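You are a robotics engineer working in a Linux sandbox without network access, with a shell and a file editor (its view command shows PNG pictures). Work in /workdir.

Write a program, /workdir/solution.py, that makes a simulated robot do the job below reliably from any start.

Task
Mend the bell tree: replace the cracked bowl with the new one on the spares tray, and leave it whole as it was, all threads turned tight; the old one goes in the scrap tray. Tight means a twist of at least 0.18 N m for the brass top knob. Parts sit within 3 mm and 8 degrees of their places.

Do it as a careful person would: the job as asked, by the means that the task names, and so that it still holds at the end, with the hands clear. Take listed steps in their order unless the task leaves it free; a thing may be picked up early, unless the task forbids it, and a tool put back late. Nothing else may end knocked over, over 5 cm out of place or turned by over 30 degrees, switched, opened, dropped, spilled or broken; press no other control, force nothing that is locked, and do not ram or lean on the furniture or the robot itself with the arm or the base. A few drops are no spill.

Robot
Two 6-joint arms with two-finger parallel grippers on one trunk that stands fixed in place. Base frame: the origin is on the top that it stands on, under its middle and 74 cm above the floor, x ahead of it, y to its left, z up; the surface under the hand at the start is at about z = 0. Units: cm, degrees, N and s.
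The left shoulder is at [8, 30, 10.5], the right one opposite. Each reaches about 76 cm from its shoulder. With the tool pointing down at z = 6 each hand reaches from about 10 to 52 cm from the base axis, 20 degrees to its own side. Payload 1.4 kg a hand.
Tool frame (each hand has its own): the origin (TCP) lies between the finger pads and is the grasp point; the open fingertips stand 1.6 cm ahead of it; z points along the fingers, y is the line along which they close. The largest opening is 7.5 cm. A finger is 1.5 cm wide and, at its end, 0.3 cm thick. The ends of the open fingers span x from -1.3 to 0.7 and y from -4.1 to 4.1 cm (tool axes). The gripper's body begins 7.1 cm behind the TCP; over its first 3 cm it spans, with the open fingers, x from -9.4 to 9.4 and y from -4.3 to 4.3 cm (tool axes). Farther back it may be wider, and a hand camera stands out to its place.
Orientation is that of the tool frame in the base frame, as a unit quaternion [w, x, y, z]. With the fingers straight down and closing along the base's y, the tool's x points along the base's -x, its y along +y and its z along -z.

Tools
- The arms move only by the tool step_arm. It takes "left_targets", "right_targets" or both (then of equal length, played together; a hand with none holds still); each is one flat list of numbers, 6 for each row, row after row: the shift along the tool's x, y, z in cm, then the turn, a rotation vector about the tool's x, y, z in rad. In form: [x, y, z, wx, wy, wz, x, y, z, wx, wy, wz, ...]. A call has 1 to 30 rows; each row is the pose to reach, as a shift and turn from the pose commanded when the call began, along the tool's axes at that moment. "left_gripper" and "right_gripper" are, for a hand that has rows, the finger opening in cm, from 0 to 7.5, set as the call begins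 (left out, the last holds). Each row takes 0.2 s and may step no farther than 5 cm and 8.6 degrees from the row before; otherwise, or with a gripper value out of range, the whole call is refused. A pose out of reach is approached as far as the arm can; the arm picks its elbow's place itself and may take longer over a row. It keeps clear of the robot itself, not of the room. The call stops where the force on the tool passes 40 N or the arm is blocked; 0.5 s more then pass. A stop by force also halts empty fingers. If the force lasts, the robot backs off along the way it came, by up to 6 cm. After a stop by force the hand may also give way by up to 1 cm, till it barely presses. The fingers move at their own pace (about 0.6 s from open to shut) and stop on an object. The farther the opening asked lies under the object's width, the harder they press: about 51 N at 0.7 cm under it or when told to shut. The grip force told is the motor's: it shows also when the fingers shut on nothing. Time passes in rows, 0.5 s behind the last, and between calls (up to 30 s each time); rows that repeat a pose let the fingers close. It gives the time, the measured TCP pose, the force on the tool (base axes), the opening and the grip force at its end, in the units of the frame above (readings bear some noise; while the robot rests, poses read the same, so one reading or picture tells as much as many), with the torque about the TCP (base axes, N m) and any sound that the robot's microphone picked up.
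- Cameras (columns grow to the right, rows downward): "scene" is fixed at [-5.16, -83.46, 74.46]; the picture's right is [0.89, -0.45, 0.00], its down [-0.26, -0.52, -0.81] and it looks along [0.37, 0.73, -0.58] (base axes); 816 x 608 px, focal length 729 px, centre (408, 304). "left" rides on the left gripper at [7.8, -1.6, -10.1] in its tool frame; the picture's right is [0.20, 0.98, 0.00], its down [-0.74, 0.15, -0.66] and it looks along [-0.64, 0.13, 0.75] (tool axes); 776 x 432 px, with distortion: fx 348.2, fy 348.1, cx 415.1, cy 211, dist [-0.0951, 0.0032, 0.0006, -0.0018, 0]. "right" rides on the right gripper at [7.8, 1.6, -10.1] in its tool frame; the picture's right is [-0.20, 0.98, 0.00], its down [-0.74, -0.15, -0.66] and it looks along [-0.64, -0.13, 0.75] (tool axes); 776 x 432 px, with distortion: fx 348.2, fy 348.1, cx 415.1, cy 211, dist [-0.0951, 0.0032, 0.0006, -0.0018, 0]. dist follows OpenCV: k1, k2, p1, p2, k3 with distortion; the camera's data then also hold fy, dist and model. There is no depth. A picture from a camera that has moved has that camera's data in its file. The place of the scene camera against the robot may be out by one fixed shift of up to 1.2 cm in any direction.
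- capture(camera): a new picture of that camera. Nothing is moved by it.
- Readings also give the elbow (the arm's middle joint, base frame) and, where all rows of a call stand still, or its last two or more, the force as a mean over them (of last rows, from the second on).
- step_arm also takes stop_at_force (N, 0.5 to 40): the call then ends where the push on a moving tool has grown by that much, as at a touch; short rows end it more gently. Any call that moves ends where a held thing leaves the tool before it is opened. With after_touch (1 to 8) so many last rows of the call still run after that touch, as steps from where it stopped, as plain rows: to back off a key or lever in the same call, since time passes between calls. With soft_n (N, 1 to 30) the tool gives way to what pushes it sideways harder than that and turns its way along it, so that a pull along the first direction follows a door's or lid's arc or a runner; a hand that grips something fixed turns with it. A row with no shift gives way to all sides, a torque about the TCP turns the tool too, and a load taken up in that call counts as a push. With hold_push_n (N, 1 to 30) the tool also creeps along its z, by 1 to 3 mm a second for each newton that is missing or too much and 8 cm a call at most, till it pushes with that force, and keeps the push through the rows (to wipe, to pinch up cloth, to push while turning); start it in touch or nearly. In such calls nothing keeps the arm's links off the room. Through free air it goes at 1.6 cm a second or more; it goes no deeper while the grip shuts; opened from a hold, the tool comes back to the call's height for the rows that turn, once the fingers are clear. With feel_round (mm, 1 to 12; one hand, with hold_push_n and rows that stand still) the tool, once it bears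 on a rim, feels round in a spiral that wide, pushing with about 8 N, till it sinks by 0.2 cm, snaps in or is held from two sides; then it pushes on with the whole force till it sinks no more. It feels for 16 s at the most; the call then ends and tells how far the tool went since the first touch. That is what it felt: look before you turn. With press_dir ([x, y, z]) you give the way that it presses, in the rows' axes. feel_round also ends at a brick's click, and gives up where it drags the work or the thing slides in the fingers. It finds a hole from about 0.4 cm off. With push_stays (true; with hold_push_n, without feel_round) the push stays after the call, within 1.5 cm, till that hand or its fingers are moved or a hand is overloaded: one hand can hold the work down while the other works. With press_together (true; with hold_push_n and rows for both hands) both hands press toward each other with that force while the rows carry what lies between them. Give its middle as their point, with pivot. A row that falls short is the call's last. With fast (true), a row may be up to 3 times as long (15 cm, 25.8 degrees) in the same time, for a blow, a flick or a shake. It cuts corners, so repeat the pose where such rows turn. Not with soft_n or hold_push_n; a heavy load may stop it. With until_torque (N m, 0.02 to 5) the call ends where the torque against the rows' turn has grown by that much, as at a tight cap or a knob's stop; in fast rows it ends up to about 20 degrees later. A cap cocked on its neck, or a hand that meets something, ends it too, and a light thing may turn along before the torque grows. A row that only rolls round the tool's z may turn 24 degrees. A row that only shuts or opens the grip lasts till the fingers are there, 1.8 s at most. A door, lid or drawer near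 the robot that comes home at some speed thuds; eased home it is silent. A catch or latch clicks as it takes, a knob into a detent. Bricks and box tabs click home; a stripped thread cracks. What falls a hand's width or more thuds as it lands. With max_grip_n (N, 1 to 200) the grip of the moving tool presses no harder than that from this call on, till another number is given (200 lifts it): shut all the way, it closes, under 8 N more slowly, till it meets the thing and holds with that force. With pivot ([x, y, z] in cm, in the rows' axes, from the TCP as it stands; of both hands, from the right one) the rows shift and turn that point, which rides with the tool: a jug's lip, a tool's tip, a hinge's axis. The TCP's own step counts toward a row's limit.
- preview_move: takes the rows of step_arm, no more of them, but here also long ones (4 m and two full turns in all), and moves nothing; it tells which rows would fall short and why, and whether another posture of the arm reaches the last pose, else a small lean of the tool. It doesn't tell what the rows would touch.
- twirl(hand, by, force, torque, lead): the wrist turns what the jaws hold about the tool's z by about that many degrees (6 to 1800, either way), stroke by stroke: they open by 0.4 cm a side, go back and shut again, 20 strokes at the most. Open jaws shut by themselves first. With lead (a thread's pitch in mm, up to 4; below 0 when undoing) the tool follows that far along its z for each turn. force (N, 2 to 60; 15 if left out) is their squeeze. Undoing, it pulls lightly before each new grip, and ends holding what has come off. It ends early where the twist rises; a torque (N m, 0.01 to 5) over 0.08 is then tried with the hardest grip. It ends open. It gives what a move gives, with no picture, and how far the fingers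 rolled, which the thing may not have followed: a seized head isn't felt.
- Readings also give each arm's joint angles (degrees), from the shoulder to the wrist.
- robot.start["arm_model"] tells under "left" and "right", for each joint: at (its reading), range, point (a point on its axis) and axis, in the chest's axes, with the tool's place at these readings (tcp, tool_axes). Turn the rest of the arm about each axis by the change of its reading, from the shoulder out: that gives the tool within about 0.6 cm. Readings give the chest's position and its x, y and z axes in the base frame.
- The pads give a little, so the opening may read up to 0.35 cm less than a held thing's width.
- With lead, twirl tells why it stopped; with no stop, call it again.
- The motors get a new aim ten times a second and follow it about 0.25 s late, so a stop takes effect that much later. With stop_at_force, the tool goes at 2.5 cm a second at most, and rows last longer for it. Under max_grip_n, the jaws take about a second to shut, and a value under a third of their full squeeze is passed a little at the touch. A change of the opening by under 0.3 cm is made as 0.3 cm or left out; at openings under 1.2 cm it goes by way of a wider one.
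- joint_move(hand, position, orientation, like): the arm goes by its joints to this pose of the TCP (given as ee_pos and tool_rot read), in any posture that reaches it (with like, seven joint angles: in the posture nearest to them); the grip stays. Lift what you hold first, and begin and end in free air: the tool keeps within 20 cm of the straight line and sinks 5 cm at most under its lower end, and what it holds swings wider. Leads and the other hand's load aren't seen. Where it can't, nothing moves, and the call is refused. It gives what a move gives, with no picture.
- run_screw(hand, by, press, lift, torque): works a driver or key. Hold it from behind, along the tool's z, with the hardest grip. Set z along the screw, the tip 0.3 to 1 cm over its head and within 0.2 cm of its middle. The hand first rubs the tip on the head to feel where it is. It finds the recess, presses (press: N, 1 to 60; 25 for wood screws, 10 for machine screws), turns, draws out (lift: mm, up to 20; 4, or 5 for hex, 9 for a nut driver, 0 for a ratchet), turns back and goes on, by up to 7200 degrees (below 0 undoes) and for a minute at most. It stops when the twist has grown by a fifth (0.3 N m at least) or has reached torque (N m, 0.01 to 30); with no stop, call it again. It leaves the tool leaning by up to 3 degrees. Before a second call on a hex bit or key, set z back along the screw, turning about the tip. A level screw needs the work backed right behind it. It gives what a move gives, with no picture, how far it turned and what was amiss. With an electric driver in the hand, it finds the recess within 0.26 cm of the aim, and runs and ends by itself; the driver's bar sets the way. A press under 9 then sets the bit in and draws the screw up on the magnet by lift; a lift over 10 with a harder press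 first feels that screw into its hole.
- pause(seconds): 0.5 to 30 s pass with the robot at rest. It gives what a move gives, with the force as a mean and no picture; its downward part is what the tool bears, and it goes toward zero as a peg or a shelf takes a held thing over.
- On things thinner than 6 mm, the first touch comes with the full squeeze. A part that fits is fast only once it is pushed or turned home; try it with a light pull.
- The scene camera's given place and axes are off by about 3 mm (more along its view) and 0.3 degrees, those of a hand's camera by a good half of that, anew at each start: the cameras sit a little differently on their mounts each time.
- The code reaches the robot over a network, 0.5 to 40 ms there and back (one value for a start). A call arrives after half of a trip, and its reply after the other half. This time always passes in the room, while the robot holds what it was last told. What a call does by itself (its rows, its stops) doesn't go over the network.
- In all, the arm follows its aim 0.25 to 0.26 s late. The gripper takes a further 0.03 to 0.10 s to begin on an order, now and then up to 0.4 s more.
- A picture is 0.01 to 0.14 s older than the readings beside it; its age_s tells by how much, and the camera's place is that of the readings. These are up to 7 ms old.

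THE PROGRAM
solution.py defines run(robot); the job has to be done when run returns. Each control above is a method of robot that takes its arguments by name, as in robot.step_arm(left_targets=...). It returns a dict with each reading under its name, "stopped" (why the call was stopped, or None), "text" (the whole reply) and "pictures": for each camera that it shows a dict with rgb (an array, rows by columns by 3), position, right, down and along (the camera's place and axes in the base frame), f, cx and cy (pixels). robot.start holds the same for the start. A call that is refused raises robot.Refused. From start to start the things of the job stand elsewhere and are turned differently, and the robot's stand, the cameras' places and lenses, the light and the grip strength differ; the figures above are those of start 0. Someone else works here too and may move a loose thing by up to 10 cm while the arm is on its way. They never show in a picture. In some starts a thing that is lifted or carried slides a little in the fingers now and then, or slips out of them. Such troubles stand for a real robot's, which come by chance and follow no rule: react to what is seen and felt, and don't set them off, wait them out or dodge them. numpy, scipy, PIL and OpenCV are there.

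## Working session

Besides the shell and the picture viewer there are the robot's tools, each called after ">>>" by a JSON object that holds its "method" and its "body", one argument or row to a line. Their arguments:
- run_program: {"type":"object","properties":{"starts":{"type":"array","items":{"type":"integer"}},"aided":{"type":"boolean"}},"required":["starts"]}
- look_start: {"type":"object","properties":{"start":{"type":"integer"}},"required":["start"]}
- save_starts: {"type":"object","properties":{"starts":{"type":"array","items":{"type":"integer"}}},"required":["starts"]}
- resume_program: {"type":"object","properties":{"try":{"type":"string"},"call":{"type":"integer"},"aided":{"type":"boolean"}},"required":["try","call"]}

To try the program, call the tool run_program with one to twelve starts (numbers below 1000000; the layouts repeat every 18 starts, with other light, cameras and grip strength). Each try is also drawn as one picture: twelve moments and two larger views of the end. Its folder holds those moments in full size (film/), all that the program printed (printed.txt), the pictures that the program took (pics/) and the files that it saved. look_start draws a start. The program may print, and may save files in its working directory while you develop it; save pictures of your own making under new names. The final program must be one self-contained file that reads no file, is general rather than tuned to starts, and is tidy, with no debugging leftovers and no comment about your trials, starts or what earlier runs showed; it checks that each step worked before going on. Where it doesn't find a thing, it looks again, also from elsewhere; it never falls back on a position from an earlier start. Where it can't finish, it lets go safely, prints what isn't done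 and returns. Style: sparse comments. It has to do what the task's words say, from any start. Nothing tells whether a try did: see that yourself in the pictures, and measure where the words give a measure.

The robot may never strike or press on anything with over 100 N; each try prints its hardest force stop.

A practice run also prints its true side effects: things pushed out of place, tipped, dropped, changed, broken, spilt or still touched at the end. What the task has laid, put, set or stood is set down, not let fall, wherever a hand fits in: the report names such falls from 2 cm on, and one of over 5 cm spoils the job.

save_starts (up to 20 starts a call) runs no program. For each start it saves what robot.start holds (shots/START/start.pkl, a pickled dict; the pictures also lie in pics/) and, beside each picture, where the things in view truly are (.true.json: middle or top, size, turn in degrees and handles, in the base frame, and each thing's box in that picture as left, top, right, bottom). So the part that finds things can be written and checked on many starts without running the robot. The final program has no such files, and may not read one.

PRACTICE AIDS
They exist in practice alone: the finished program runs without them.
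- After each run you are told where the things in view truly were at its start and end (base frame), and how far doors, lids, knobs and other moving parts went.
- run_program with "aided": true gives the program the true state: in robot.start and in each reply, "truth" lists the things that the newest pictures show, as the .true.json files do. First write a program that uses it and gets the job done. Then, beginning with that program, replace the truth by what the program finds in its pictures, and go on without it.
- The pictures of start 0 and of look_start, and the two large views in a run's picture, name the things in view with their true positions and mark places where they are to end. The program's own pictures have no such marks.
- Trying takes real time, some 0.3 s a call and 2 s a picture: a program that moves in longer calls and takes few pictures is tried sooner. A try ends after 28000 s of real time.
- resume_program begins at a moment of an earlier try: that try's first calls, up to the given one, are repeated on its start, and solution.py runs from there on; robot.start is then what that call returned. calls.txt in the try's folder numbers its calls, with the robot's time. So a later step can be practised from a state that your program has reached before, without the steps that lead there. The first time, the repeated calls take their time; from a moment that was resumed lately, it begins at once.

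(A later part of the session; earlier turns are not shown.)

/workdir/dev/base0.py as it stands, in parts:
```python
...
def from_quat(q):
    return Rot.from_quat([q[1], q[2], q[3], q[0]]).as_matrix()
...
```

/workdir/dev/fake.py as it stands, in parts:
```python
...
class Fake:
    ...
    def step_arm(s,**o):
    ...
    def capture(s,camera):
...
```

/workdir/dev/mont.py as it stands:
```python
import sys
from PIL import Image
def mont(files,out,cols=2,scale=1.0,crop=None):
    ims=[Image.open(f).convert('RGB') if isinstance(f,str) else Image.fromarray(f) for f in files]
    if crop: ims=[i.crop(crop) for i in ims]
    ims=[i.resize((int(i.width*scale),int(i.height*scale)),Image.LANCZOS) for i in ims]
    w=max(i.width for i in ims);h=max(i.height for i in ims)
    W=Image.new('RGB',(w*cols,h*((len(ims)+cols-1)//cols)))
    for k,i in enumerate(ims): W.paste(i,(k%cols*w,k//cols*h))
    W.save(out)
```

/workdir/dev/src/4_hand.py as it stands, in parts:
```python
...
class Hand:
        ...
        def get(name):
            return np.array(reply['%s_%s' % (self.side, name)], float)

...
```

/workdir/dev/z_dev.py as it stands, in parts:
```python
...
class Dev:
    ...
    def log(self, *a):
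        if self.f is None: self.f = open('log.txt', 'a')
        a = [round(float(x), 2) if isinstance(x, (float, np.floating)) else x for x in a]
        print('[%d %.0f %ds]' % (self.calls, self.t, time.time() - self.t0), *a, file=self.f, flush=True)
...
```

>>> {"method": "run_program", "body": {
  "starts": [0,1,16,5,6,14],
  "aided": true
}}

```text
start 0: the program ran to its end; ended at 315 s after 221 calls; force stops 0; side effects: tree cracked was dropped, not set down; picture: runs/010_start0/film.png
truly, at the start (base frame, cm): bell tree stand middle [20.7, 9.8, 10.1], turned -85.0 degrees; bowl middle [20.7, 9.8, 4.6], turned -85.0 degrees; bowl middle [20.7, 9.8, 7.1], turned -85.0 degrees; bowl middle [20.7, 9.8, 9.6], turned -85.0 degrees; bowl middle [26.0, 25.8, 1.5], turned 83.0 degrees; bowl middle [20.7, 9.8, 14.6], turned -85.0 degrees; bowl middle [20.7, 9.8, 17.0], turned -85.0 degrees; red collar middle [20.7, 9.8, 18.4], turned -85.0 degrees; brass top knob middle [20.7, 9.8, 20.2], turned -85.0 degrees; cracked bowl middle [20.7, 9.8, 12.1], turned -85.0 degrees; scrap tray top [28.4, -18.6, 0.4], turned -103.0 degrees; bell tree leaflet middle [57.3, -33.7, 13.3], turned -81.0 degrees; spares tray middle [26.0, 25.8, 0.6], turned -97.0 degrees; scrap tray middle [28.4, -18.6, 1.3], turned -103.0 degrees; blue t-shirt middle [48.7, 3.1, 3.2], its own corners (two of the hem, then the upper outer ends) [[56.6, 3.5, 0.1], [49.4, 2.7, 0.1], [43.8, 12.9, 0.1], [54.2, -4.6, 0.1]], the middle of its top edge [40.3, 5.3, 0.5], 20% lying open
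truly, at the end (base frame, cm): bell tree stand middle [20.7, 9.8, 10.1], turned -85.0 degrees; bowl middle [20.7, 9.8, 4.6], turned -85.0 degrees; bowl middle [20.7, 9.8, 7.1], turned -85.0 degrees; bowl middle [20.7, 9.8, 9.6], turned -85.0 degrees; wooden spacer middle [20.7, 9.8, 11.6], turned -85.0 degrees; bowl middle [26.0, 25.8, 1.5], turned 83.0 degrees; wooden spacer middle [31.4, 37.7, 1.1], turned -26.0 degrees; bowl middle [39.9, 24.5, 0.9], turned -51.0 degrees; wooden spacer middle [27.0, 45.8, 1.1], turned -5.0 degrees; bowl middle [19.9, 51.4, 0.9], turned 18.0 degrees; red collar middle [40.3, 33.1, 0.5], turned -37.0 degrees; cracked bowl middle [24.5, -21.0, 1.3], turned -137.0 degrees; scrap tray top [28.1, -18.6, 0.4], turned -104.0 degrees; spares tray middle [26.0, 25.8, 0.6], turned -97.0 degrees; scrap tray middle [28.1, -18.6, 1.3], turned -104.0 degrees; bell tree leaflet middle [57.3, -33.7, 13.3], turned -81.0 degrees
Not done: scrapping the cracked bowl, and all that follows (the scrap tray is out of reach).

start 1: the program ran to its end; ended at 273 s after 169 calls; force stops 0; side effects: none; picture: runs/010_start1/film.png
truly, at the start (base frame, cm): bell tree stand middle [16.7, 4.1, 10.1], turned -148.0 degrees; bowl middle [16.7, 4.1, 4.6], turned -148.0 degrees; bowl middle [16.7, 4.1, 7.1], turned -148.0 degrees; bowl middle [16.7, 4.1, 9.6], turned -148.0 degrees; bowl middle [21.0, 24.3, 1.5], turned -138.0 degrees; bowl middle [16.7, 4.1, 14.6], turned -148.0 degrees; bowl middle [16.7, 4.1, 17.0], turned -148.0 degrees; red collar middle [16.7, 4.1, 18.4], turned -148.0 degrees; brass top knob middle [16.7, 4.1, 20.2], turned -148.0 degrees; cracked bowl middle [16.7, 4.1, 12.1], turned -148.0 degrees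; bell tree leaflet middle [50.9, -37.3, 13.3], turned -90.0 degrees; scrap tray middle [23.3, -22.3, 1.3], turned -105.0 degrees; spares tray middle [23.0, 21.7, 0.6], turned -98.0 degrees; blue t-shirt middle [43.7, -1.9, 3.2], its own corners (two of the hem, then the upper outer ends) [[51.6, -1.5, 0.1], [44.4, -2.3, 0.1], [38.8, 7.9, 0.1], [49.2, -9.6, 0.1]], the middle of its top edge [35.3, 0.3, 0.5], 20% lying open
truly, at the end (base frame, cm): bell tree stand middle [16.7, 4.1, 10.1], turned -148.0 degrees; bowl middle [16.7, 4.1, 4.6], turned -148.0 degrees; bowl middle [16.7, 4.1, 7.1], turned -148.0 degrees; bowl middle [16.7, 4.1, 9.6], turned -148.0 degrees; bowl middle [21.0, 24.3, 1.5], turned -138.0 degrees; bowl middle [16.7, 4.1, 14.6], turned -144.0 degrees; wooden spacer middle [16.8, 4.1, 16.6], turned -141.0 degrees; bowl middle [34.8, 32.8, 0.9], turned 114.0 degrees; red collar middle [38.2, 34.5, 0.5], turned -84.0 degrees; cracked bowl middle [16.7, 4.1, 12.1], turned -148.0 degrees; scrap tray top [23.3, -22.3, 0.4], turned -105.0 degrees; bell tree leaflet middle [50.9, -37.3, 13.3], turned -90.0 degrees; spares tray middle [23.0, 21.7, 0.6], turned -98.0 degrees; scrap tray middle [23.3, -22.3, 1.3], turned -105.0 degrees; blue t-shirt middle [43.7, -1.9, 3.2], its own corners (two of the hem, then the upper outer ends) [[51.6, -1.5, 0.1], [44.4, -2.3, 0.1], [38.8, 7.9, 0.1], [49.2, -9.6, 0.1]], the middle of its top edge [35.3, 0.3, 0.5], 20% lying open
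Not done: taking off bowl 6, and all that follows (bowl 6 does not come off).

start 16: the program crashed; ended at 748 s after 531 calls; force stops 0; side effects: tree knob is still touched; picture: runs/010_start16/film.png
truly, at the start (base frame, cm): bell tree stand middle [23.0, -5.5, 10.1], turned -89.0 degrees; bowl middle [23.0, -5.5, 4.6], turned -89.0 degrees; bowl middle [23.0, -5.5, 7.1], turned -89.0 degrees; bowl middle [23.0, -5.5, 9.6], turned -89.0 degrees; bowl middle [19.1, 19.5, 1.5], turned 148.0 degrees; bowl middle [23.0, -5.5, 14.6], turned -89.0 degrees; bowl middle [23.0, -5.5, 17.0], turned -89.0 degrees; red collar middle [23.0, -5.5, 18.4], turned -89.0 degrees; brass top knob middle [23.0, -5.5, 20.2], turned -89.0 degrees; cracked bowl middle [23.0, -5.5, 12.1], turned -89.0 degrees; scrap tray top [24.6, -22.3, 0.4], turned -76.0 degrees; bell tree leaflet middle [53.6, -41.0, 13.3], turned -89.0 degrees; scrap tray middle [24.6, -22.3, 1.3], turned -76.0 degrees; spares tray middle [21.7, 21.4, 0.6], turned -101.0 degrees; blue t-shirt middle [43.7, -1.9, 3.2], its own corners (two of the hem, then the upper outer ends) [[51.6, -1.5, 0.1], [44.4, -2.3, 0.1], [38.8, 7.9, 0.1], [49.2, -9.6, 0.1]], the middle of its top edge [35.3, 0.3, 0.5], 20% lying open
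truly, at the end (base frame, cm): bell tree stand middle [22.9, -5.5, 10.1], turned -89.0 degrees; bowl middle [22.9, -5.5, 4.6], turned -90.0 degrees; bowl middle [22.9, -5.5, 7.1], turned -91.0 degrees; bowl middle [22.9, -5.5, 9.6], turned -92.0 degrees; bowl middle [23.0, -5.5, 12.1], turned 52.0 degrees; bowl middle [23.0, -5.5, 14.6], turned -65.0 degrees; wooden spacer middle [23.0, -5.6, 16.6], turned -97.0 degrees; bowl middle [23.0, -5.5, 17.0], turned -67.0 degrees; red collar middle [23.0, -5.5, 18.4], turned -97.0 degrees; brass top knob middle [22.9, -5.5, 20.1], turned 23.0 degrees; cracked bowl middle [24.6, -22.7, 1.3], turned -167.0 degrees; scrap tray top [24.5, -22.6, 0.4], turned -76.0 degrees; scrap tray middle [24.5, -22.6, 1.3], turned -76.0 degrees; blue t-shirt middle [43.7, -1.9, 3.2], its own corners (two of the hem, then the upper outer ends) [[51.6, -1.5, 0.1], [44.4, -2.3, 0.1], [38.8, 7.9, 0.1], [49.2, -9.6, 0.1]], the middle of its top edge [35.3, 0.3, 0.5], 20% lying open; spares tray middle [21.7, 21.4, 0.6], turned -101.0 degrees
Traceback (most recent call last):
  File "solution.py", line 1290, in run
    step(*args)
    ~~~~^^^^^^^
  File "solution.py", line 1208, in put_knob_on
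    tight = self.screw_down(knob, foot)
  File "solution.py", line 1184, in screw_down
    done = hand.follow(self.swing(knob, at - 0.15 * (turns < 1.5) * UP, high, low)[1:], until_torque=0.14)
  File "solution.py", line 543, in follow
    reply = self.robot.step_arm(**self.targets(rows[i:i + 30]), **options)
  File "solution.py", line 1319, in g
    if dev.t - dev.t_step > dev.budget * (1.7 if 'knob' in dev.tag else 1) or os.path.exists('/workdir/dev/STOP'): raise SystemError('budget ' + dev.tag)
                                                                                                                   ^^^^^^^^^^^^^^^^^^^^^^^^^^^^^^^^^^^^^^
SystemError: budget putting on the knob

start 5: the program ran to its end; ended at 761 s after 516 calls; force stops 0; side effects: none; picture: runs/010_start5/film.png
truly, at the start (base frame, cm): bell tree stand middle [16.9, 12.9, 10.1], turned -67.0 degrees; bowl middle [16.9, 12.9, 4.6], turned -67.0 degrees; bowl middle [16.9, 12.9, 7.1], turned -67.0 degrees; bowl middle [16.9, 12.9, 9.6], turned -67.0 degrees; bowl middle [33.7, 28.0, 1.5], turned 107.0 degrees; bowl middle [16.9, 12.9, 14.6], turned -67.0 degrees; bowl middle [16.9, 12.9, 17.0], turned -67.0 degrees; red collar middle [16.9, 12.9, 18.4], turned -67.0 degrees; brass top knob middle [16.9, 12.9, 20.2], turned -67.0 degrees; cracked bowl middle [16.9, 12.9, 12.1], turned -67.0 degrees; spares tray middle [30.8, 30.4, 0.6], turned -92.0 degrees; bell tree leaflet middle [56.0, -27.4, 13.3], turned -75.0 degrees; scrap tray middle [29.1, -13.5, 1.3], turned -77.0 degrees; blue t-shirt middle [48.7, 8.1, 3.2], its own corners (two of the hem, then the upper outer ends) [[56.6, 8.5, 0.1], [49.4, 7.7, 0.1], [43.8, 17.9, 0.1], [54.2, 0.4, 0.1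]], the middle of its top edge [40.3, 10.3, 0.5], 20% lying open
truly, at the end (base frame, cm): bell tree stand middle [17.0, 12.9, 10.1], turned -67.0 degrees; bowl middle [16.9, 12.9, 4.6], turned -68.0 degrees; bowl middle [16.9, 12.9, 7.1], turned -69.0 degrees; bowl middle [16.9, 12.9, 9.6], turned -70.0 degrees; bowl middle [17.0, 12.9, 12.1], turned 64.0 degrees; bowl middle [17.0, 12.9, 14.5], turned -37.0 degrees; bowl middle [17.0, 13.0, 17.0], turned -38.0 degrees; red collar middle [17.0, 13.0, 18.4], turned -77.0 degrees; brass top knob middle [17.0, 12.9, 20.1], turned 7.0 degrees; cracked bowl middle [29.1, -13.4, 1.3], turned -107.0 degrees; scrap tray top [28.8, -13.2, 0.4], turned -77.0 degrees; spares tray middle [30.8, 30.3, 0.6], turned -92.0 degrees; bell tree leaflet middle [56.0, -27.4, 13.3], turned -75.0 degrees; scrap tray middle [28.8, -13.2, 1.3], turned -77.0 degrees; blue t-shirt middle [48.7, 8.1, 3.2], its own corners (two of the hem, then the upper outer ends) [[56.6, 8.5, 0.1], [49.4, 7.7, 0.1], [43.8, 17.9, 0.1], [54.2, 0.4, 0.1]], the middle of its top edge [40.3, 10.3, 0.5], 20% lying open
The bell tree is mended.

start 6: the program ran to its end; ended at 718 s after 524 calls; force stops 0; side effects: none; picture: runs/010_start6/film.png
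truly, at the start (base frame, cm): bell tree stand middle [27.2, 8.0, 10.1], turned -68.0 degrees; bowl middle [27.2, 8.0, 4.6], turned -68.0 degrees; bowl middle [27.2, 8.0, 7.1], turned -68.0 degrees; bowl middle [27.2, 8.0, 9.6], turned -68.0 degrees; bowl middle [23.9, 23.9, 1.5], turned 61.0 degrees; bowl middle [27.2, 8.0, 14.6], turned -68.0 degrees; bowl middle [27.2, 8.0, 17.0], turned -68.0 degrees; red collar middle [27.2, 8.0, 18.4], turned -68.0 degrees; brass top knob middle [27.2, 8.0, 20.2], turned -68.0 degrees; cracked bowl middle [27.2, 8.0, 12.1], turned -68.0 degrees; scrap tray top [27.7, -17.2, 0.4], turned -84.0 degrees; bell tree leaflet middle [56.3, -33.7, 13.3], turned -76.0 degrees; spares tray middle [25.5, 24.4, 0.6], turned -97.0 degrees; scrap tray middle [27.7, -17.2, 1.3], turned -84.0 degrees; blue t-shirt middle [48.7, 3.1, 3.2], its own corners (two of the hem, then the upper outer ends) [[56.6, 3.5, 0.1], [49.4, 2.7, 0.1], [43.8, 12.9, 0.1], [54.2, -4.6, 0.1]], the middle of its top edge [40.3, 5.3, 0.5], 20% lying open
truly, at the end (base frame, cm): bell tree stand middle [27.2, 8.0, 10.1], turned -68.0 degrees; bowl middle [27.2, 8.0, 4.6], turned -69.0 degrees; bowl middle [27.2, 8.0, 7.1], turned -70.0 degrees; bowl middle [27.2, 8.0, 9.6], turned -71.0 degrees; bowl middle [27.2, 8.0, 12.1], turned -16.0 degrees; bowl middle [27.2, 8.0, 14.5], turned -72.0 degrees; bowl middle [27.2, 8.0, 17.0], turned -73.0 degrees; red collar middle [27.2, 8.0, 18.4], turned -50.0 degrees; brass top knob middle [27.2, 8.0, 20.1], turned 58.0 degrees; cracked bowl middle [28.2, -17.5, 1.3], turned -110.0 degrees; scrap tray top [27.9, -17.1, 0.4], turned -83.0 degrees; spares tray middle [25.5, 24.4, 0.6], turned -97.0 degrees; scrap tray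 middle [27.9, -17.1, 1.3], turned -83.0 degrees; bell tree leaflet middle [56.3, -33.7, 13.3], turned -76.0 degrees; blue t-shirt middle [48.7, 3.1, 3.2], its own corners (two of the hem, then the upper outer ends) [[56.6, 3.5, 0.1], [49.4, 2.7, 0.1], [43.8, 12.9, 0.1], [54.2, -4.6, 0.1]], the middle of its top edge [40.3, 5.3, 0.5], 20% lying open
The bell tree is mended.

start 14: the program ran to its end; ended at 803 s after 592 calls; force stops 0; side effects: none; picture: runs/010_start14/film.png
truly, at the start (base frame, cm): bell tree stand middle [23.6, 13.6, 10.1], turned -26.0 degrees; bowl middle [23.6, 13.6, 4.6], turned -26.0 degrees; bowl middle [23.6, 13.6, 7.1], turned -26.0 degrees; bowl middle [23.6, 13.6, 9.6], turned -26.0 degrees; bowl middle [19.6, 38.0, 1.5], turned -176.0 degrees; bowl middle [23.6, 13.6, 14.6], turned -26.0 degrees; bowl middle [23.6, 13.6, 17.0], turned -26.0 degrees; red collar middle [23.6, 13.6, 18.4], turned -26.0 degrees; brass top knob middle [23.6, 13.6, 20.2], turned -26.0 degrees; cracked bowl middle [23.6, 13.6, 12.1], turned -26.0 degrees; scrap tray top [22.3, -8.3, 0.4], turned -84.0 degrees; bell tree leaflet middle [55.7, -21.1, 13.3], turned -91.0 degrees; blue t-shirt middle [43.7, 13.1, 3.2], its own corners (two of the hem, then the upper outer ends) [[51.6, 13.5, 0.1], [44.4, 12.7, 0.1], [38.8, 22.9, 0.1], [49.2, 5.4, 0.1]], the middle of its top edge [35.3, 15.3, 0.5], 20% lying open; spares tray middle [22.4, 36.5, 0.6], turned -96.0 degrees; scrap tray middle [22.3, -8.3, 1.3], turned -84.0 degrees
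truly, at the end (base frame, cm): bell tree stand middle [23.6, 13.6, 10.1], turned -26.0 degrees; bowl middle [23.6, 13.6, 4.6], turned -27.0 degrees; bowl middle [23.6, 13.6, 7.1], turned -27.0 degrees; bowl middle [23.6, 13.6, 9.6], turned -28.0 degrees; bowl middle [23.6, 13.6, 12.1], turned 165.0 degrees; bowl middle [23.6, 13.6, 14.5], turned -32.0 degrees; bowl middle [23.6, 13.7, 17.0], turned -33.0 degrees; red collar middle [23.6, 13.6, 18.4], turned -7.0 degrees; brass top knob middle [23.6, 13.6, 20.1], turned -17.0 degrees; cracked bowl middle [23.0, -8.5, 1.3], turned -21.0 degrees; scrap tray top [22.3, -8.3, 0.4], turned -84.0 degrees; spares tray middle [22.3, 36.5, 0.6], turned -95.0 degrees; blue t-shirt middle [43.7, 13.1, 3.2], its own corners (two of the hem, then the upper outer ends) [[51.6, 13.5, 0.1], [44.4, 12.7, 0.1], [38.8, 22.9, 0.1], [49.2, 5.4, 0.1]], the middle of its top edge [35.3, 15.3, 0.5], 20% lying open; bell tree leaflet middle [55.7, -21.1, 13.3], turned -91.0 degrees; scrap tray middle [22.3, -8.3, 1.3], turned -84.0 degrees
truly, parts that move: light switch rocker turns from -7 (shut) to 7 (open) degrees: 7 at the start, 7 to 7 on the way, 7 at the end
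The bell tree is mended.
```

```bash
cd /workdir/runs; cat > /workdir/dev/sec.sh <<'E'
#!/bin/bash
# sec.sh run 'step name' [width] [extra grep -v pattern]
awk -v s="== $2" 'index($0,"] == "){on=index($0,s)} on' /workdir/runs/$1/log.txt | grep -v -e 'every row is in reach' -e "${4:-XXXX}" | cut -c1-${3:-170}
E
chmod +x ../dev/sec.sh; ../dev/sec.sh 010_start0 scrapping 200 | head -40; echo; ../dev/sec.sh 010_start1 'taking off the collar' 150; ../dev/sec.sh 010_start1 'taking off bowl 6' 150 | head -12
```

```text
[181 284 574s] == scrapping the cracked bowl [('bell tr', 12.4, [20.7, 9.8, 10.1], -85.0, 0), ('bowl', 4.8, [26.0, 25.8, 1.5], 83.0, 0), ('wooden ', 1.5, [31.4, 37.7, 1.1], -26.0, 0), ('bowl', 4.4, [3
[183 285 575s]     mv r [19.77  4.3  24.  ] err [-0.1  -0.08  0.09] [ 0.3 -0.1 -0.1] F [-3.  -7.1 -7.4] Tz -0.05 gap 7.49 0.0
[184 285 576s]   shot 41 right scrapping the cracked bowl
[184 285 576s]   fit tree [22.11  9.75 20.18] [ 0.4 -0.6] score 0.74 hue 0.39 sup 89.28
[185 288 578s]     mv r [21.98  9.43 13.27] err [-0.01 -0.04 -0.33] [-0.4  0.1 -0.2] F [2.  5.9 2.1] Tz -0.05 gap 7.49 0.0
[186 288 578s]   shot 42 right scrapping the cracked bowl
[186 288 578s]   fit tree [21.94  9.8  11.31] [ 0.4 -0.8] score 0.77 hue 0.53 sup 261.08
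[187 289 579s]     mv r [21.81  9.47 13.12] err [ 0.09 -0.02 -0.27] [-0.4  0.1 -0.1] F [0.4 1.7 0.1] Tz -0.05 gap 7.49 0.0
[188 289 579s]     mv r [21.81  9.47 13.12] err [ 0.05  0.01 -0.25] [-0.4  0.1  0.1] F [-0.2  1.  -0.9] Tz 0.01 gap 7.49 0.0
[189 290 580s]     mv r [21.81  9.47 13.12] err [-0.02  0.02 -0.08] [-0.4  0.1  0.1] F [-0.1  0.1 -1.1] Tz 0.0 gap 7.49 0.1
[190 292 585s]     mv r [21.81  9.47 13.12] err [-0.09 -0.02  0.21] [-0.3  0.2  0.1] F [-0.1 -1.  -0.1] Tz 0.0 gap 4.68 28.8
[191 295 591s]     mv r [21.81  9.47 23.11] err [-0.18 -0.12  0.26] [-0.4  0.2  0.2] F [-0.9 -3.  -3. ] Tz 0.01 gap 4.68 28.9
[194 299 595s]     mv r [ 27.4  -19.09   6.21] err [-0.18 -0.08 -0.18] [-0.   0.6  0.1] F [-1.2  2.2  1.8] Tz -0.09 gap 4.68 27.9
[195 299 595s]   shot 43 right scrapping the cracked bowl
[195 299 595s]   fit held [ 27.53 -19.17   3.98] [-0.2  0.6] score 0.78 hue 0.62 sup 53.33
[195 299 596s] scrap namespace(p=array([ 31.07, -18.99,   0.  ]), yaw=77.0, score=0.5502937295029686)
[197 300 597s]     mv r [ 26.07 -20.27  15.  ] err [ 0.01 -0.07 -0.01] [-0.2 -0.2 -0.1] F [-5.8 -1.  -5.8] Tz -0.08 gap 4.68 28.4
[198 300 598s]   shot 44 right scrapping the cracked bowl
[198 300 598s] scrap tray namespace(p=array([ 29.41, -18.84,   0.  ]), yaw=78.2, score=0.5937174381019595)
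[201 302 600s]     mv r [ 27.6  -19.17   6.21] err [-0.04 -0.01 -0.1 ] [-0.1  0.8  0.1] F [ 1.  -0.7  1.9] Tz 0.09 gap 4.68 28.6
[202 302 601s]   shot 45 right scrapping the cracked bowl
[202 302 601s]   fit held [ 27.91 -19.16   4.03] [-0.3  0.5] score 0.79 hue 0.61 sup 53.54
[202 302 601s] scrap namespace(p=array([ 30.91, -18.84,   0.  ]), yaw=78.2, score=0.6098880572318576)
[204 304 603s]     mv r [ 26.26 -20.34  15.  ] err [-0.14 -0.01 -0.28] [-0.4 -0.  -0.1] F [-7.2 -0.6 -5.9] Tz -0.06 gap 4.68 28.5
[205 304 603s]   shot 46 right scrapping the cracked bowl
[205 304 603s] scrap tray namespace(p=array([ 29.31, -18.89,   0.  ]), yaw=77.8, score=0.5876494744058265)
[208 306 605s]     mv r [ 27.49 -19.23   6.21] err [-0.21  0.01  0.  ] [0.  1.  0.3] F [-0.3 -0.1  2.3] Tz 0.06 gap 4.68 28.5
[209 306 606s]   shot 47 right scrapping the cracked bowl
[209 306 606s]   fit held [ 27.58 -19.21   4.14] [0.1 0.6] score 0.77 hue 0.62 sup 51.74
[209 306 606s] scrap namespace(p=array([ 30.91, -18.89,   0.  ]), yaw=77.0, score=0.5900683967435159)
[211 307 608s]     mv r [ 26.15 -20.4   15.  ] err [ 0.08 -0.03 -0.17] [-0.1 -0.1  0.1] F [ 0.5  0.  -1.2] Tz 0.01 gap 4.68 28.6
[212 307 608s]   shot 48 right scrapping the cracked bowl
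[212 307 608s] scrap tray namespace(p=array([ 29.42, -18.8 ,   0.  ]), yaw=77.8, score=0.6016148522618834)
[215 309 610s]     mv r [ 27.6  -19.14   6.21] err [-0.06 -0.06 -0.14] [-0.   0.9  0.3] F [5.  0.9 1.4] Tz 0.12 gap 4.68 28.7
[216 309 611s]   shot 49 right scrapping the cracked bowl
[216 309 611s]   fit held [ 27.82 -19.18   4.  ] [0.5 0.5] score 0.78 hue 0.62 sup 54.0
[216 309 611s] scrap namespace(p=array([ 31.02, -18.8 ,   0.  ]), yaw=78.2, score=0.6056457349940314)
[218 311 613s]     mv r [ 26.26 -20.31  15.  ] err [-0.05  0.    0.02] [-0.6  0.   0.2] F [-4.6 -2.4 -3.5] Tz -0.07 gap 4.68 28.4
[219 311 614s]   shot 50 right scrapping the cracked bowl
[219 311 614s] scrap tray namespace(p=array([ 29.47, -18.82,   0.  ]), yaw=77.8, score=0.6120711249582813)

[110 195 536s] == taking off the collar [('bell tr', 12.4, [16.7, 4.1, 10.1], -148.0, 0), ('bowl', 4.8, [21.0, 24.3, 1.5], -138.0, 0), ('bowl', 4.4, [
[112 200 539s]     mv l [13.77  8.75 24.  ] err [-0.01  0.07  0.34] [-0.6  0.1 -0.1] F [ 2.7 -0.3  3.4] Tz -0.12 gap 4.01 0.0
[113 200 540s]   shot 22 left taking off the collar
[113 200 540s]   fit tree [17.71  4.05 20.13] [0.8 0.4] score 0.76 hue 0.76 sup 119.79
[114 202 541s]     mv l [17.49  4.32 20.36] err [0.09 0.01 0.06] [0.2 0.  0.3] F [-0.7 -3.3  3.3] Tz 0.06 gap 4.73 0.0
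[115 202 542s]   shot 23 left taking off the collar
[115 202 542s]   fit tree [17.68  4.15 18.03] [0.7 0.7] score 0.77 hue 0.74 sup 140.72
[116 203 542s]     mv l [17.46  4.42 20.14] err [0.05 0.09 0.01] [0.4 0.1 0.3] F [-0.4 -1.2  1. ] Tz 0.07 gap 4.73 0.0
[117 205 553s]     mv l [17.46  4.42 20.14] err [-0.05  0.06  0.  ] [0.1 0.2 0. ] F [-0.7 -0.5 -0.2] Tz 0.01 gap 2.04 27.6
[118 207 558s]     mv l [17.46  4.42 23.41] err [-0.02  0.11 -0.15] [ 0.3  0.3 -0.1] F [-1.1  2.8 -5.6] Tz -0.01 gap 2.04 27.6
[119 210 564s]     mv l [38.33 34.53  6.11] err [-0.05 -0.01  0.27] [0.3 0.  0. ] F [ 1.9 -0.6  2.7] Tz 0.04 gap 2.04 27.6 heard: thud
[120 210 564s]   shot 24 left taking off the collar
[120 210 564s]   fit held [38.67 34.62  4.29] [0.2 0.2] score 0.85 hue 1.0 sup 26.05
[121 212 566s]     mv l [38.29 34.5   1.79] err [-0.01  0.07  0.26] [ 0.3 -0.1 -0.2] F [-0.8  0.8  1.7] Tz -0.03 gap 2.04 28.2
[122 213 567s]     mv l [38.29 34.5   1.49] err [0.1  0.13 0.34] [ 0.2 -0.2 -0.1] F [-6.5 -1.4  1.2] Tz -0.02 gap 2.04 28.1
[123 214 568s]     mv l [38.4  34.63  1.83] err [-0.03  0.07  0.08] [ 0.2 -0.1  0. ] F [-2.3 -1.2  0. ] Tz 0.01 gap 3.54 0.0
[124 215 569s]     mv l [38.4  34.63  5.33] err [-0.02  0.   -0.22] [ 0.2  0.5 -0.1] F [-4.6 -0.1 -3.1] Tz -0.04 gap 3.54 0.0
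[125 215 570s]   shot 25 left taking off the collar
[125 215 570s]   fit the collar [38.63 34.66 -0.13] [-0.7 -0.1] score 0.6 hue 0.52 sup 20.67
[125 215 570s] == taking off bowl 6 [('bell tr', 12.4, [16.7, 4.1, 10.1], -148.0, 0), ('bowl', 4.8, [21.0, 24.3, 1.5], -138.0, 0), ('bowl', 4.4, [16.7
[127 219 573s]     mv l [13.77  8.75 24.  ] err [ 0.07 -0.07  0.12] [-0.2  0.2  0.2] F [-0.7 -4.4  5.2] Tz 0.06 gap 3.54 0.2
[128 219 573s]   shot 26 left taking off bowl 6
[128 219 573s]   fit tree [17.71  4.31 20.2 ] [0.3 1.2] score 0.61 hue 0.57 sup 77.44
[129 221 575s]     mv l [17.49  4.58 18.25] err [0.06 0.06 0.03] [ 0.5 -0.4  0.2] F [-0.1 -2.9  2.9] Tz 0.07 gap 6.65 0.0
[130 221 575s]   shot 27 left taking off bowl 6
[130 221 575s]   fit tree [17.6   4.15 16.26] [0.4 0.9] score 0.6 hue 0.51 sup 109.15
[131 222 576s]     mv l [17.38  4.42 18.07] err [0.08 0.16 0.11] [ 0.5 -0.3  0.2] F [ 0.4 -0.6  1.6] Tz -0.01 gap 6.65 0.0
[132 223 576s]     mv l [17.38  4.42 18.07] err [0.03 0.03 0.08] [ 0.3 -0.   0.1] F [ 0.   1.  -0.5] Tz -0.01 gap 6.65 0.1
[133 226 584s]     mv l [17.38  4.42 18.07] err [-0.04 -0.05  0.1 ] [-0.   0.   0.2] F [-0.5 -0.4  1. ] Tz -0.01 gap 1.43 28.0
[134 227 587s]     mv l [17.38  4.42 18.07] err [-0.01 -0.03  0.09] [-0.   0.   0.2] F [-0.2 -0.9  0.8] Tz 0.0 gap 6.61 0.0
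[136 229 588s]     mv l [13.77  8.75 24.  ] err [ 0.09 -0.18  0.11] [-0.3 -0.  -0.3] F [ 2.4 -2.2  4.1] Tz -0.11 gap 6.61 0.0
```

```bash
cd /workdir && cat > solution.py <<'E'
import numpy as np
from scipy.spatial.transform import Rotation
def run(robot):
    s=robot.start
    R=Rotation.from_quat(np.roll(s['left_tool_rot'],-1)).as_matrix()
    up=R.T@[0,0,1]; z0=s['left_ee_pos'][2]
    def T(r): return round(r['left_ee_pos'][2]-z0,2),r['left_finger_gap'],[(t['name'][:4],t['centre'][2],t['tilt'],t['yaw']) for t in r.get('truth',[]) if 'centre' in t and t['centre'][2]>16]
    def mv(d,n=1,**k): return robot.step_arm(left_targets=sum([list(up*d*i/n)+[0,0,0] for i in range(1,n+1)],[]),**k)
    at=0
    for i,(dz,F) in enumerate([(0,30),(0,12),(0.2,30),(-0.2,30),(-0.2,12),(0,30)]):
        if i: mv(dz-at)
        at=dz
        a=T(robot.step_arm(left_targets=[0]*6*4,left_gripper=0,max_grip_n=F))
        b=T(mv(1.6,2))
        print(dz,F,a,b)
        if i in (0,3): robot.capture(camera='right'); robot.capture(camera='left')
        mv(-1.6,2); mv(0,3,left_gripper=4.7)
E
```

```text
(no output)
```

>>> {"method": "resume_program", "body": {
  "try": "010_start1",
  "call": 116,
  "aided": true
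}}

```text
start 1: the program ran to its end; ended at 243 s after 33 calls; force stops 0; side effects: none; picture: runs/011_start1/film.png
truly, at the start (base frame, cm): bell tree stand middle [16.7, 4.1, 10.1], turned -148.0 degrees; bowl middle [16.7, 4.1, 4.6], turned -148.0 degrees; bowl middle [16.7, 4.1, 7.1], turned -148.0 degrees; bowl middle [16.7, 4.1, 9.6], turned -148.0 degrees; bowl middle [21.0, 24.3, 1.5], turned -138.0 degrees; bowl middle [16.7, 4.1, 14.6], turned -148.0 degrees; bowl middle [16.7, 4.1, 17.0], turned -148.0 degrees; red collar middle [16.7, 4.1, 18.4], turned -148.0 degrees; brass top knob middle [16.7, 4.1, 20.2], turned -148.0 degrees; cracked bowl middle [16.7, 4.1, 12.1], turned -148.0 degrees; bell tree leaflet middle [50.9, -37.3, 13.3], turned -90.0 degrees; scrap tray middle [23.3, -22.3, 1.3], turned -105.0 degrees; spares tray middle [23.0, 21.7, 0.6], turned -98.0 degrees; blue t-shirt middle [43.7, -1.9, 3.2], its own corners (two of the hem, then the upper outer ends) [[51.6, -1.5, 0.1], [44.4, -2.3, 0.1], [38.8, 7.9, 0.1], [49.2, -9.6, 0.1]], the middle of its top edge [35.3, 0.3, 0.5], 20% lying open
truly, at the end (base frame, cm): bell tree stand middle [16.7, 4.1, 10.1], turned -148.0 degrees; bowl middle [16.7, 4.1, 4.6], turned -148.0 degrees; bowl middle [16.7, 4.1, 7.1], turned -148.0 degrees; bowl middle [16.7, 4.1, 9.6], turned -148.0 degrees; bowl middle [21.0, 24.3, 1.5], turned -138.0 degrees; bowl middle [16.7, 4.1, 14.6], turned -142.0 degrees; wooden spacer middle [16.7, 4.1, 16.6], turned -142.0 degrees; bowl middle [16.7, 4.1, 17.0], turned -142.0 degrees; red collar middle [16.8, 4.2, 18.4], turned -142.0 degrees; brass top knob middle [13.8, 53.3, 1.3], turned 38.0 degrees; cracked bowl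 middle [16.7, 4.1, 12.1], turned -148.0 degrees; scrap tray top [23.3, -22.3, 0.4], turned -105.0 degrees; scrap tray middle [23.3, -22.3, 1.3], turned -105.0 degrees; spares tray middle [23.0, 21.7, 0.6], turned -98.0 degrees; blue t-shirt middle [43.7, -1.9, 3.2], its own corners (two of the hem, then the upper outer ends) [[51.6, -1.5, 0.1], [44.4, -2.3, 0.1], [38.8, 7.9, 0.1], [49.2, -9.6, 0.1]], the middle of its top edge [35.3, 0.3, 0.5], 20% lying open
0 30 (-0.01, 2.04, [('bowl', 17.1, 1, -143.0), ('red ', 18.4, 0, -144.0)]) (1.48, 2.04, [('bowl', 18.6, 1, -143.0), ('red ', 19.9, 0, -143.0)])
0 12 (0.0, 2.07, [('wood', 16.6, 0, -143.0), ('bowl', 17.1, 0, -143.0), ('red ', 18.4, 0, -143.0)]) (1.52, 2.07, [('wood', 16.6, 0, -143.0), ('bowl', 18.6, 0, -143.0), ('red ', 19.9, 0, -143.0)])
0.2 30 (0.25, 2.02, [('wood', 16.6, 0, -143.0), ('bowl', 17.1, 0, -143.0), ('red ', 18.4, 0, -143.0)]) (1.81, 2.11, [('wood', 16.6, 0, -143.0), ('bowl', 17.1, 0, -143.0), ('red ', 19.9, 1, -142.0)])
-0.2 30 (-0.15, 2.06, [('wood', 16.6, 0, -142.0), ('bowl', 17.1, 0, -142.0), ('red ', 18.4, 0, -144.0)]) (1.36, 2.06, [('wood', 16.6, 0, -142.0), ('bowl', 17.1, 0, -142.0), ('red ', 19.9, 0, -144.0)])
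-0.2 12 (-0.14, 2.07, [('wood', 16.6, 0, -142.0), ('bowl', 17.0, 0, -142.0), ('red ', 18.4, 0, -142.0)]) (1.24, 2.07, [('wood', 16.6, 0, -142.0), ('bowl', 18.4, 0, -142.0), ('red ', 19.8, 0, -142.0)])
0 30 (0.03, 2.02, [('wood', 16.6, 0, -142.0), ('bowl', 17.1, 0, -142.0), ('red ', 18.4, 0, -142.0)]) (1.61, 2.02, [('wood', 16.6, 0, -142.0), ('bowl', 17.1, 0, -142.0), ('red ', 20.0, 0, -142.0)])
```

```bash
cd /workdir/dev; ls ../runs/011_start1/pics | tail; python3 -c "
import glob
from mont import mont
fs=sorted(glob.glob('../runs/011_start1/pics/*.png'))[-4:]
mont(fs,'/workdir/pics/z.png')
"
```

```text
147_right.json
147_right.png
148_left.json
148_left.png
165_right.json
165_right.png
166_left.json
166_left.png
```

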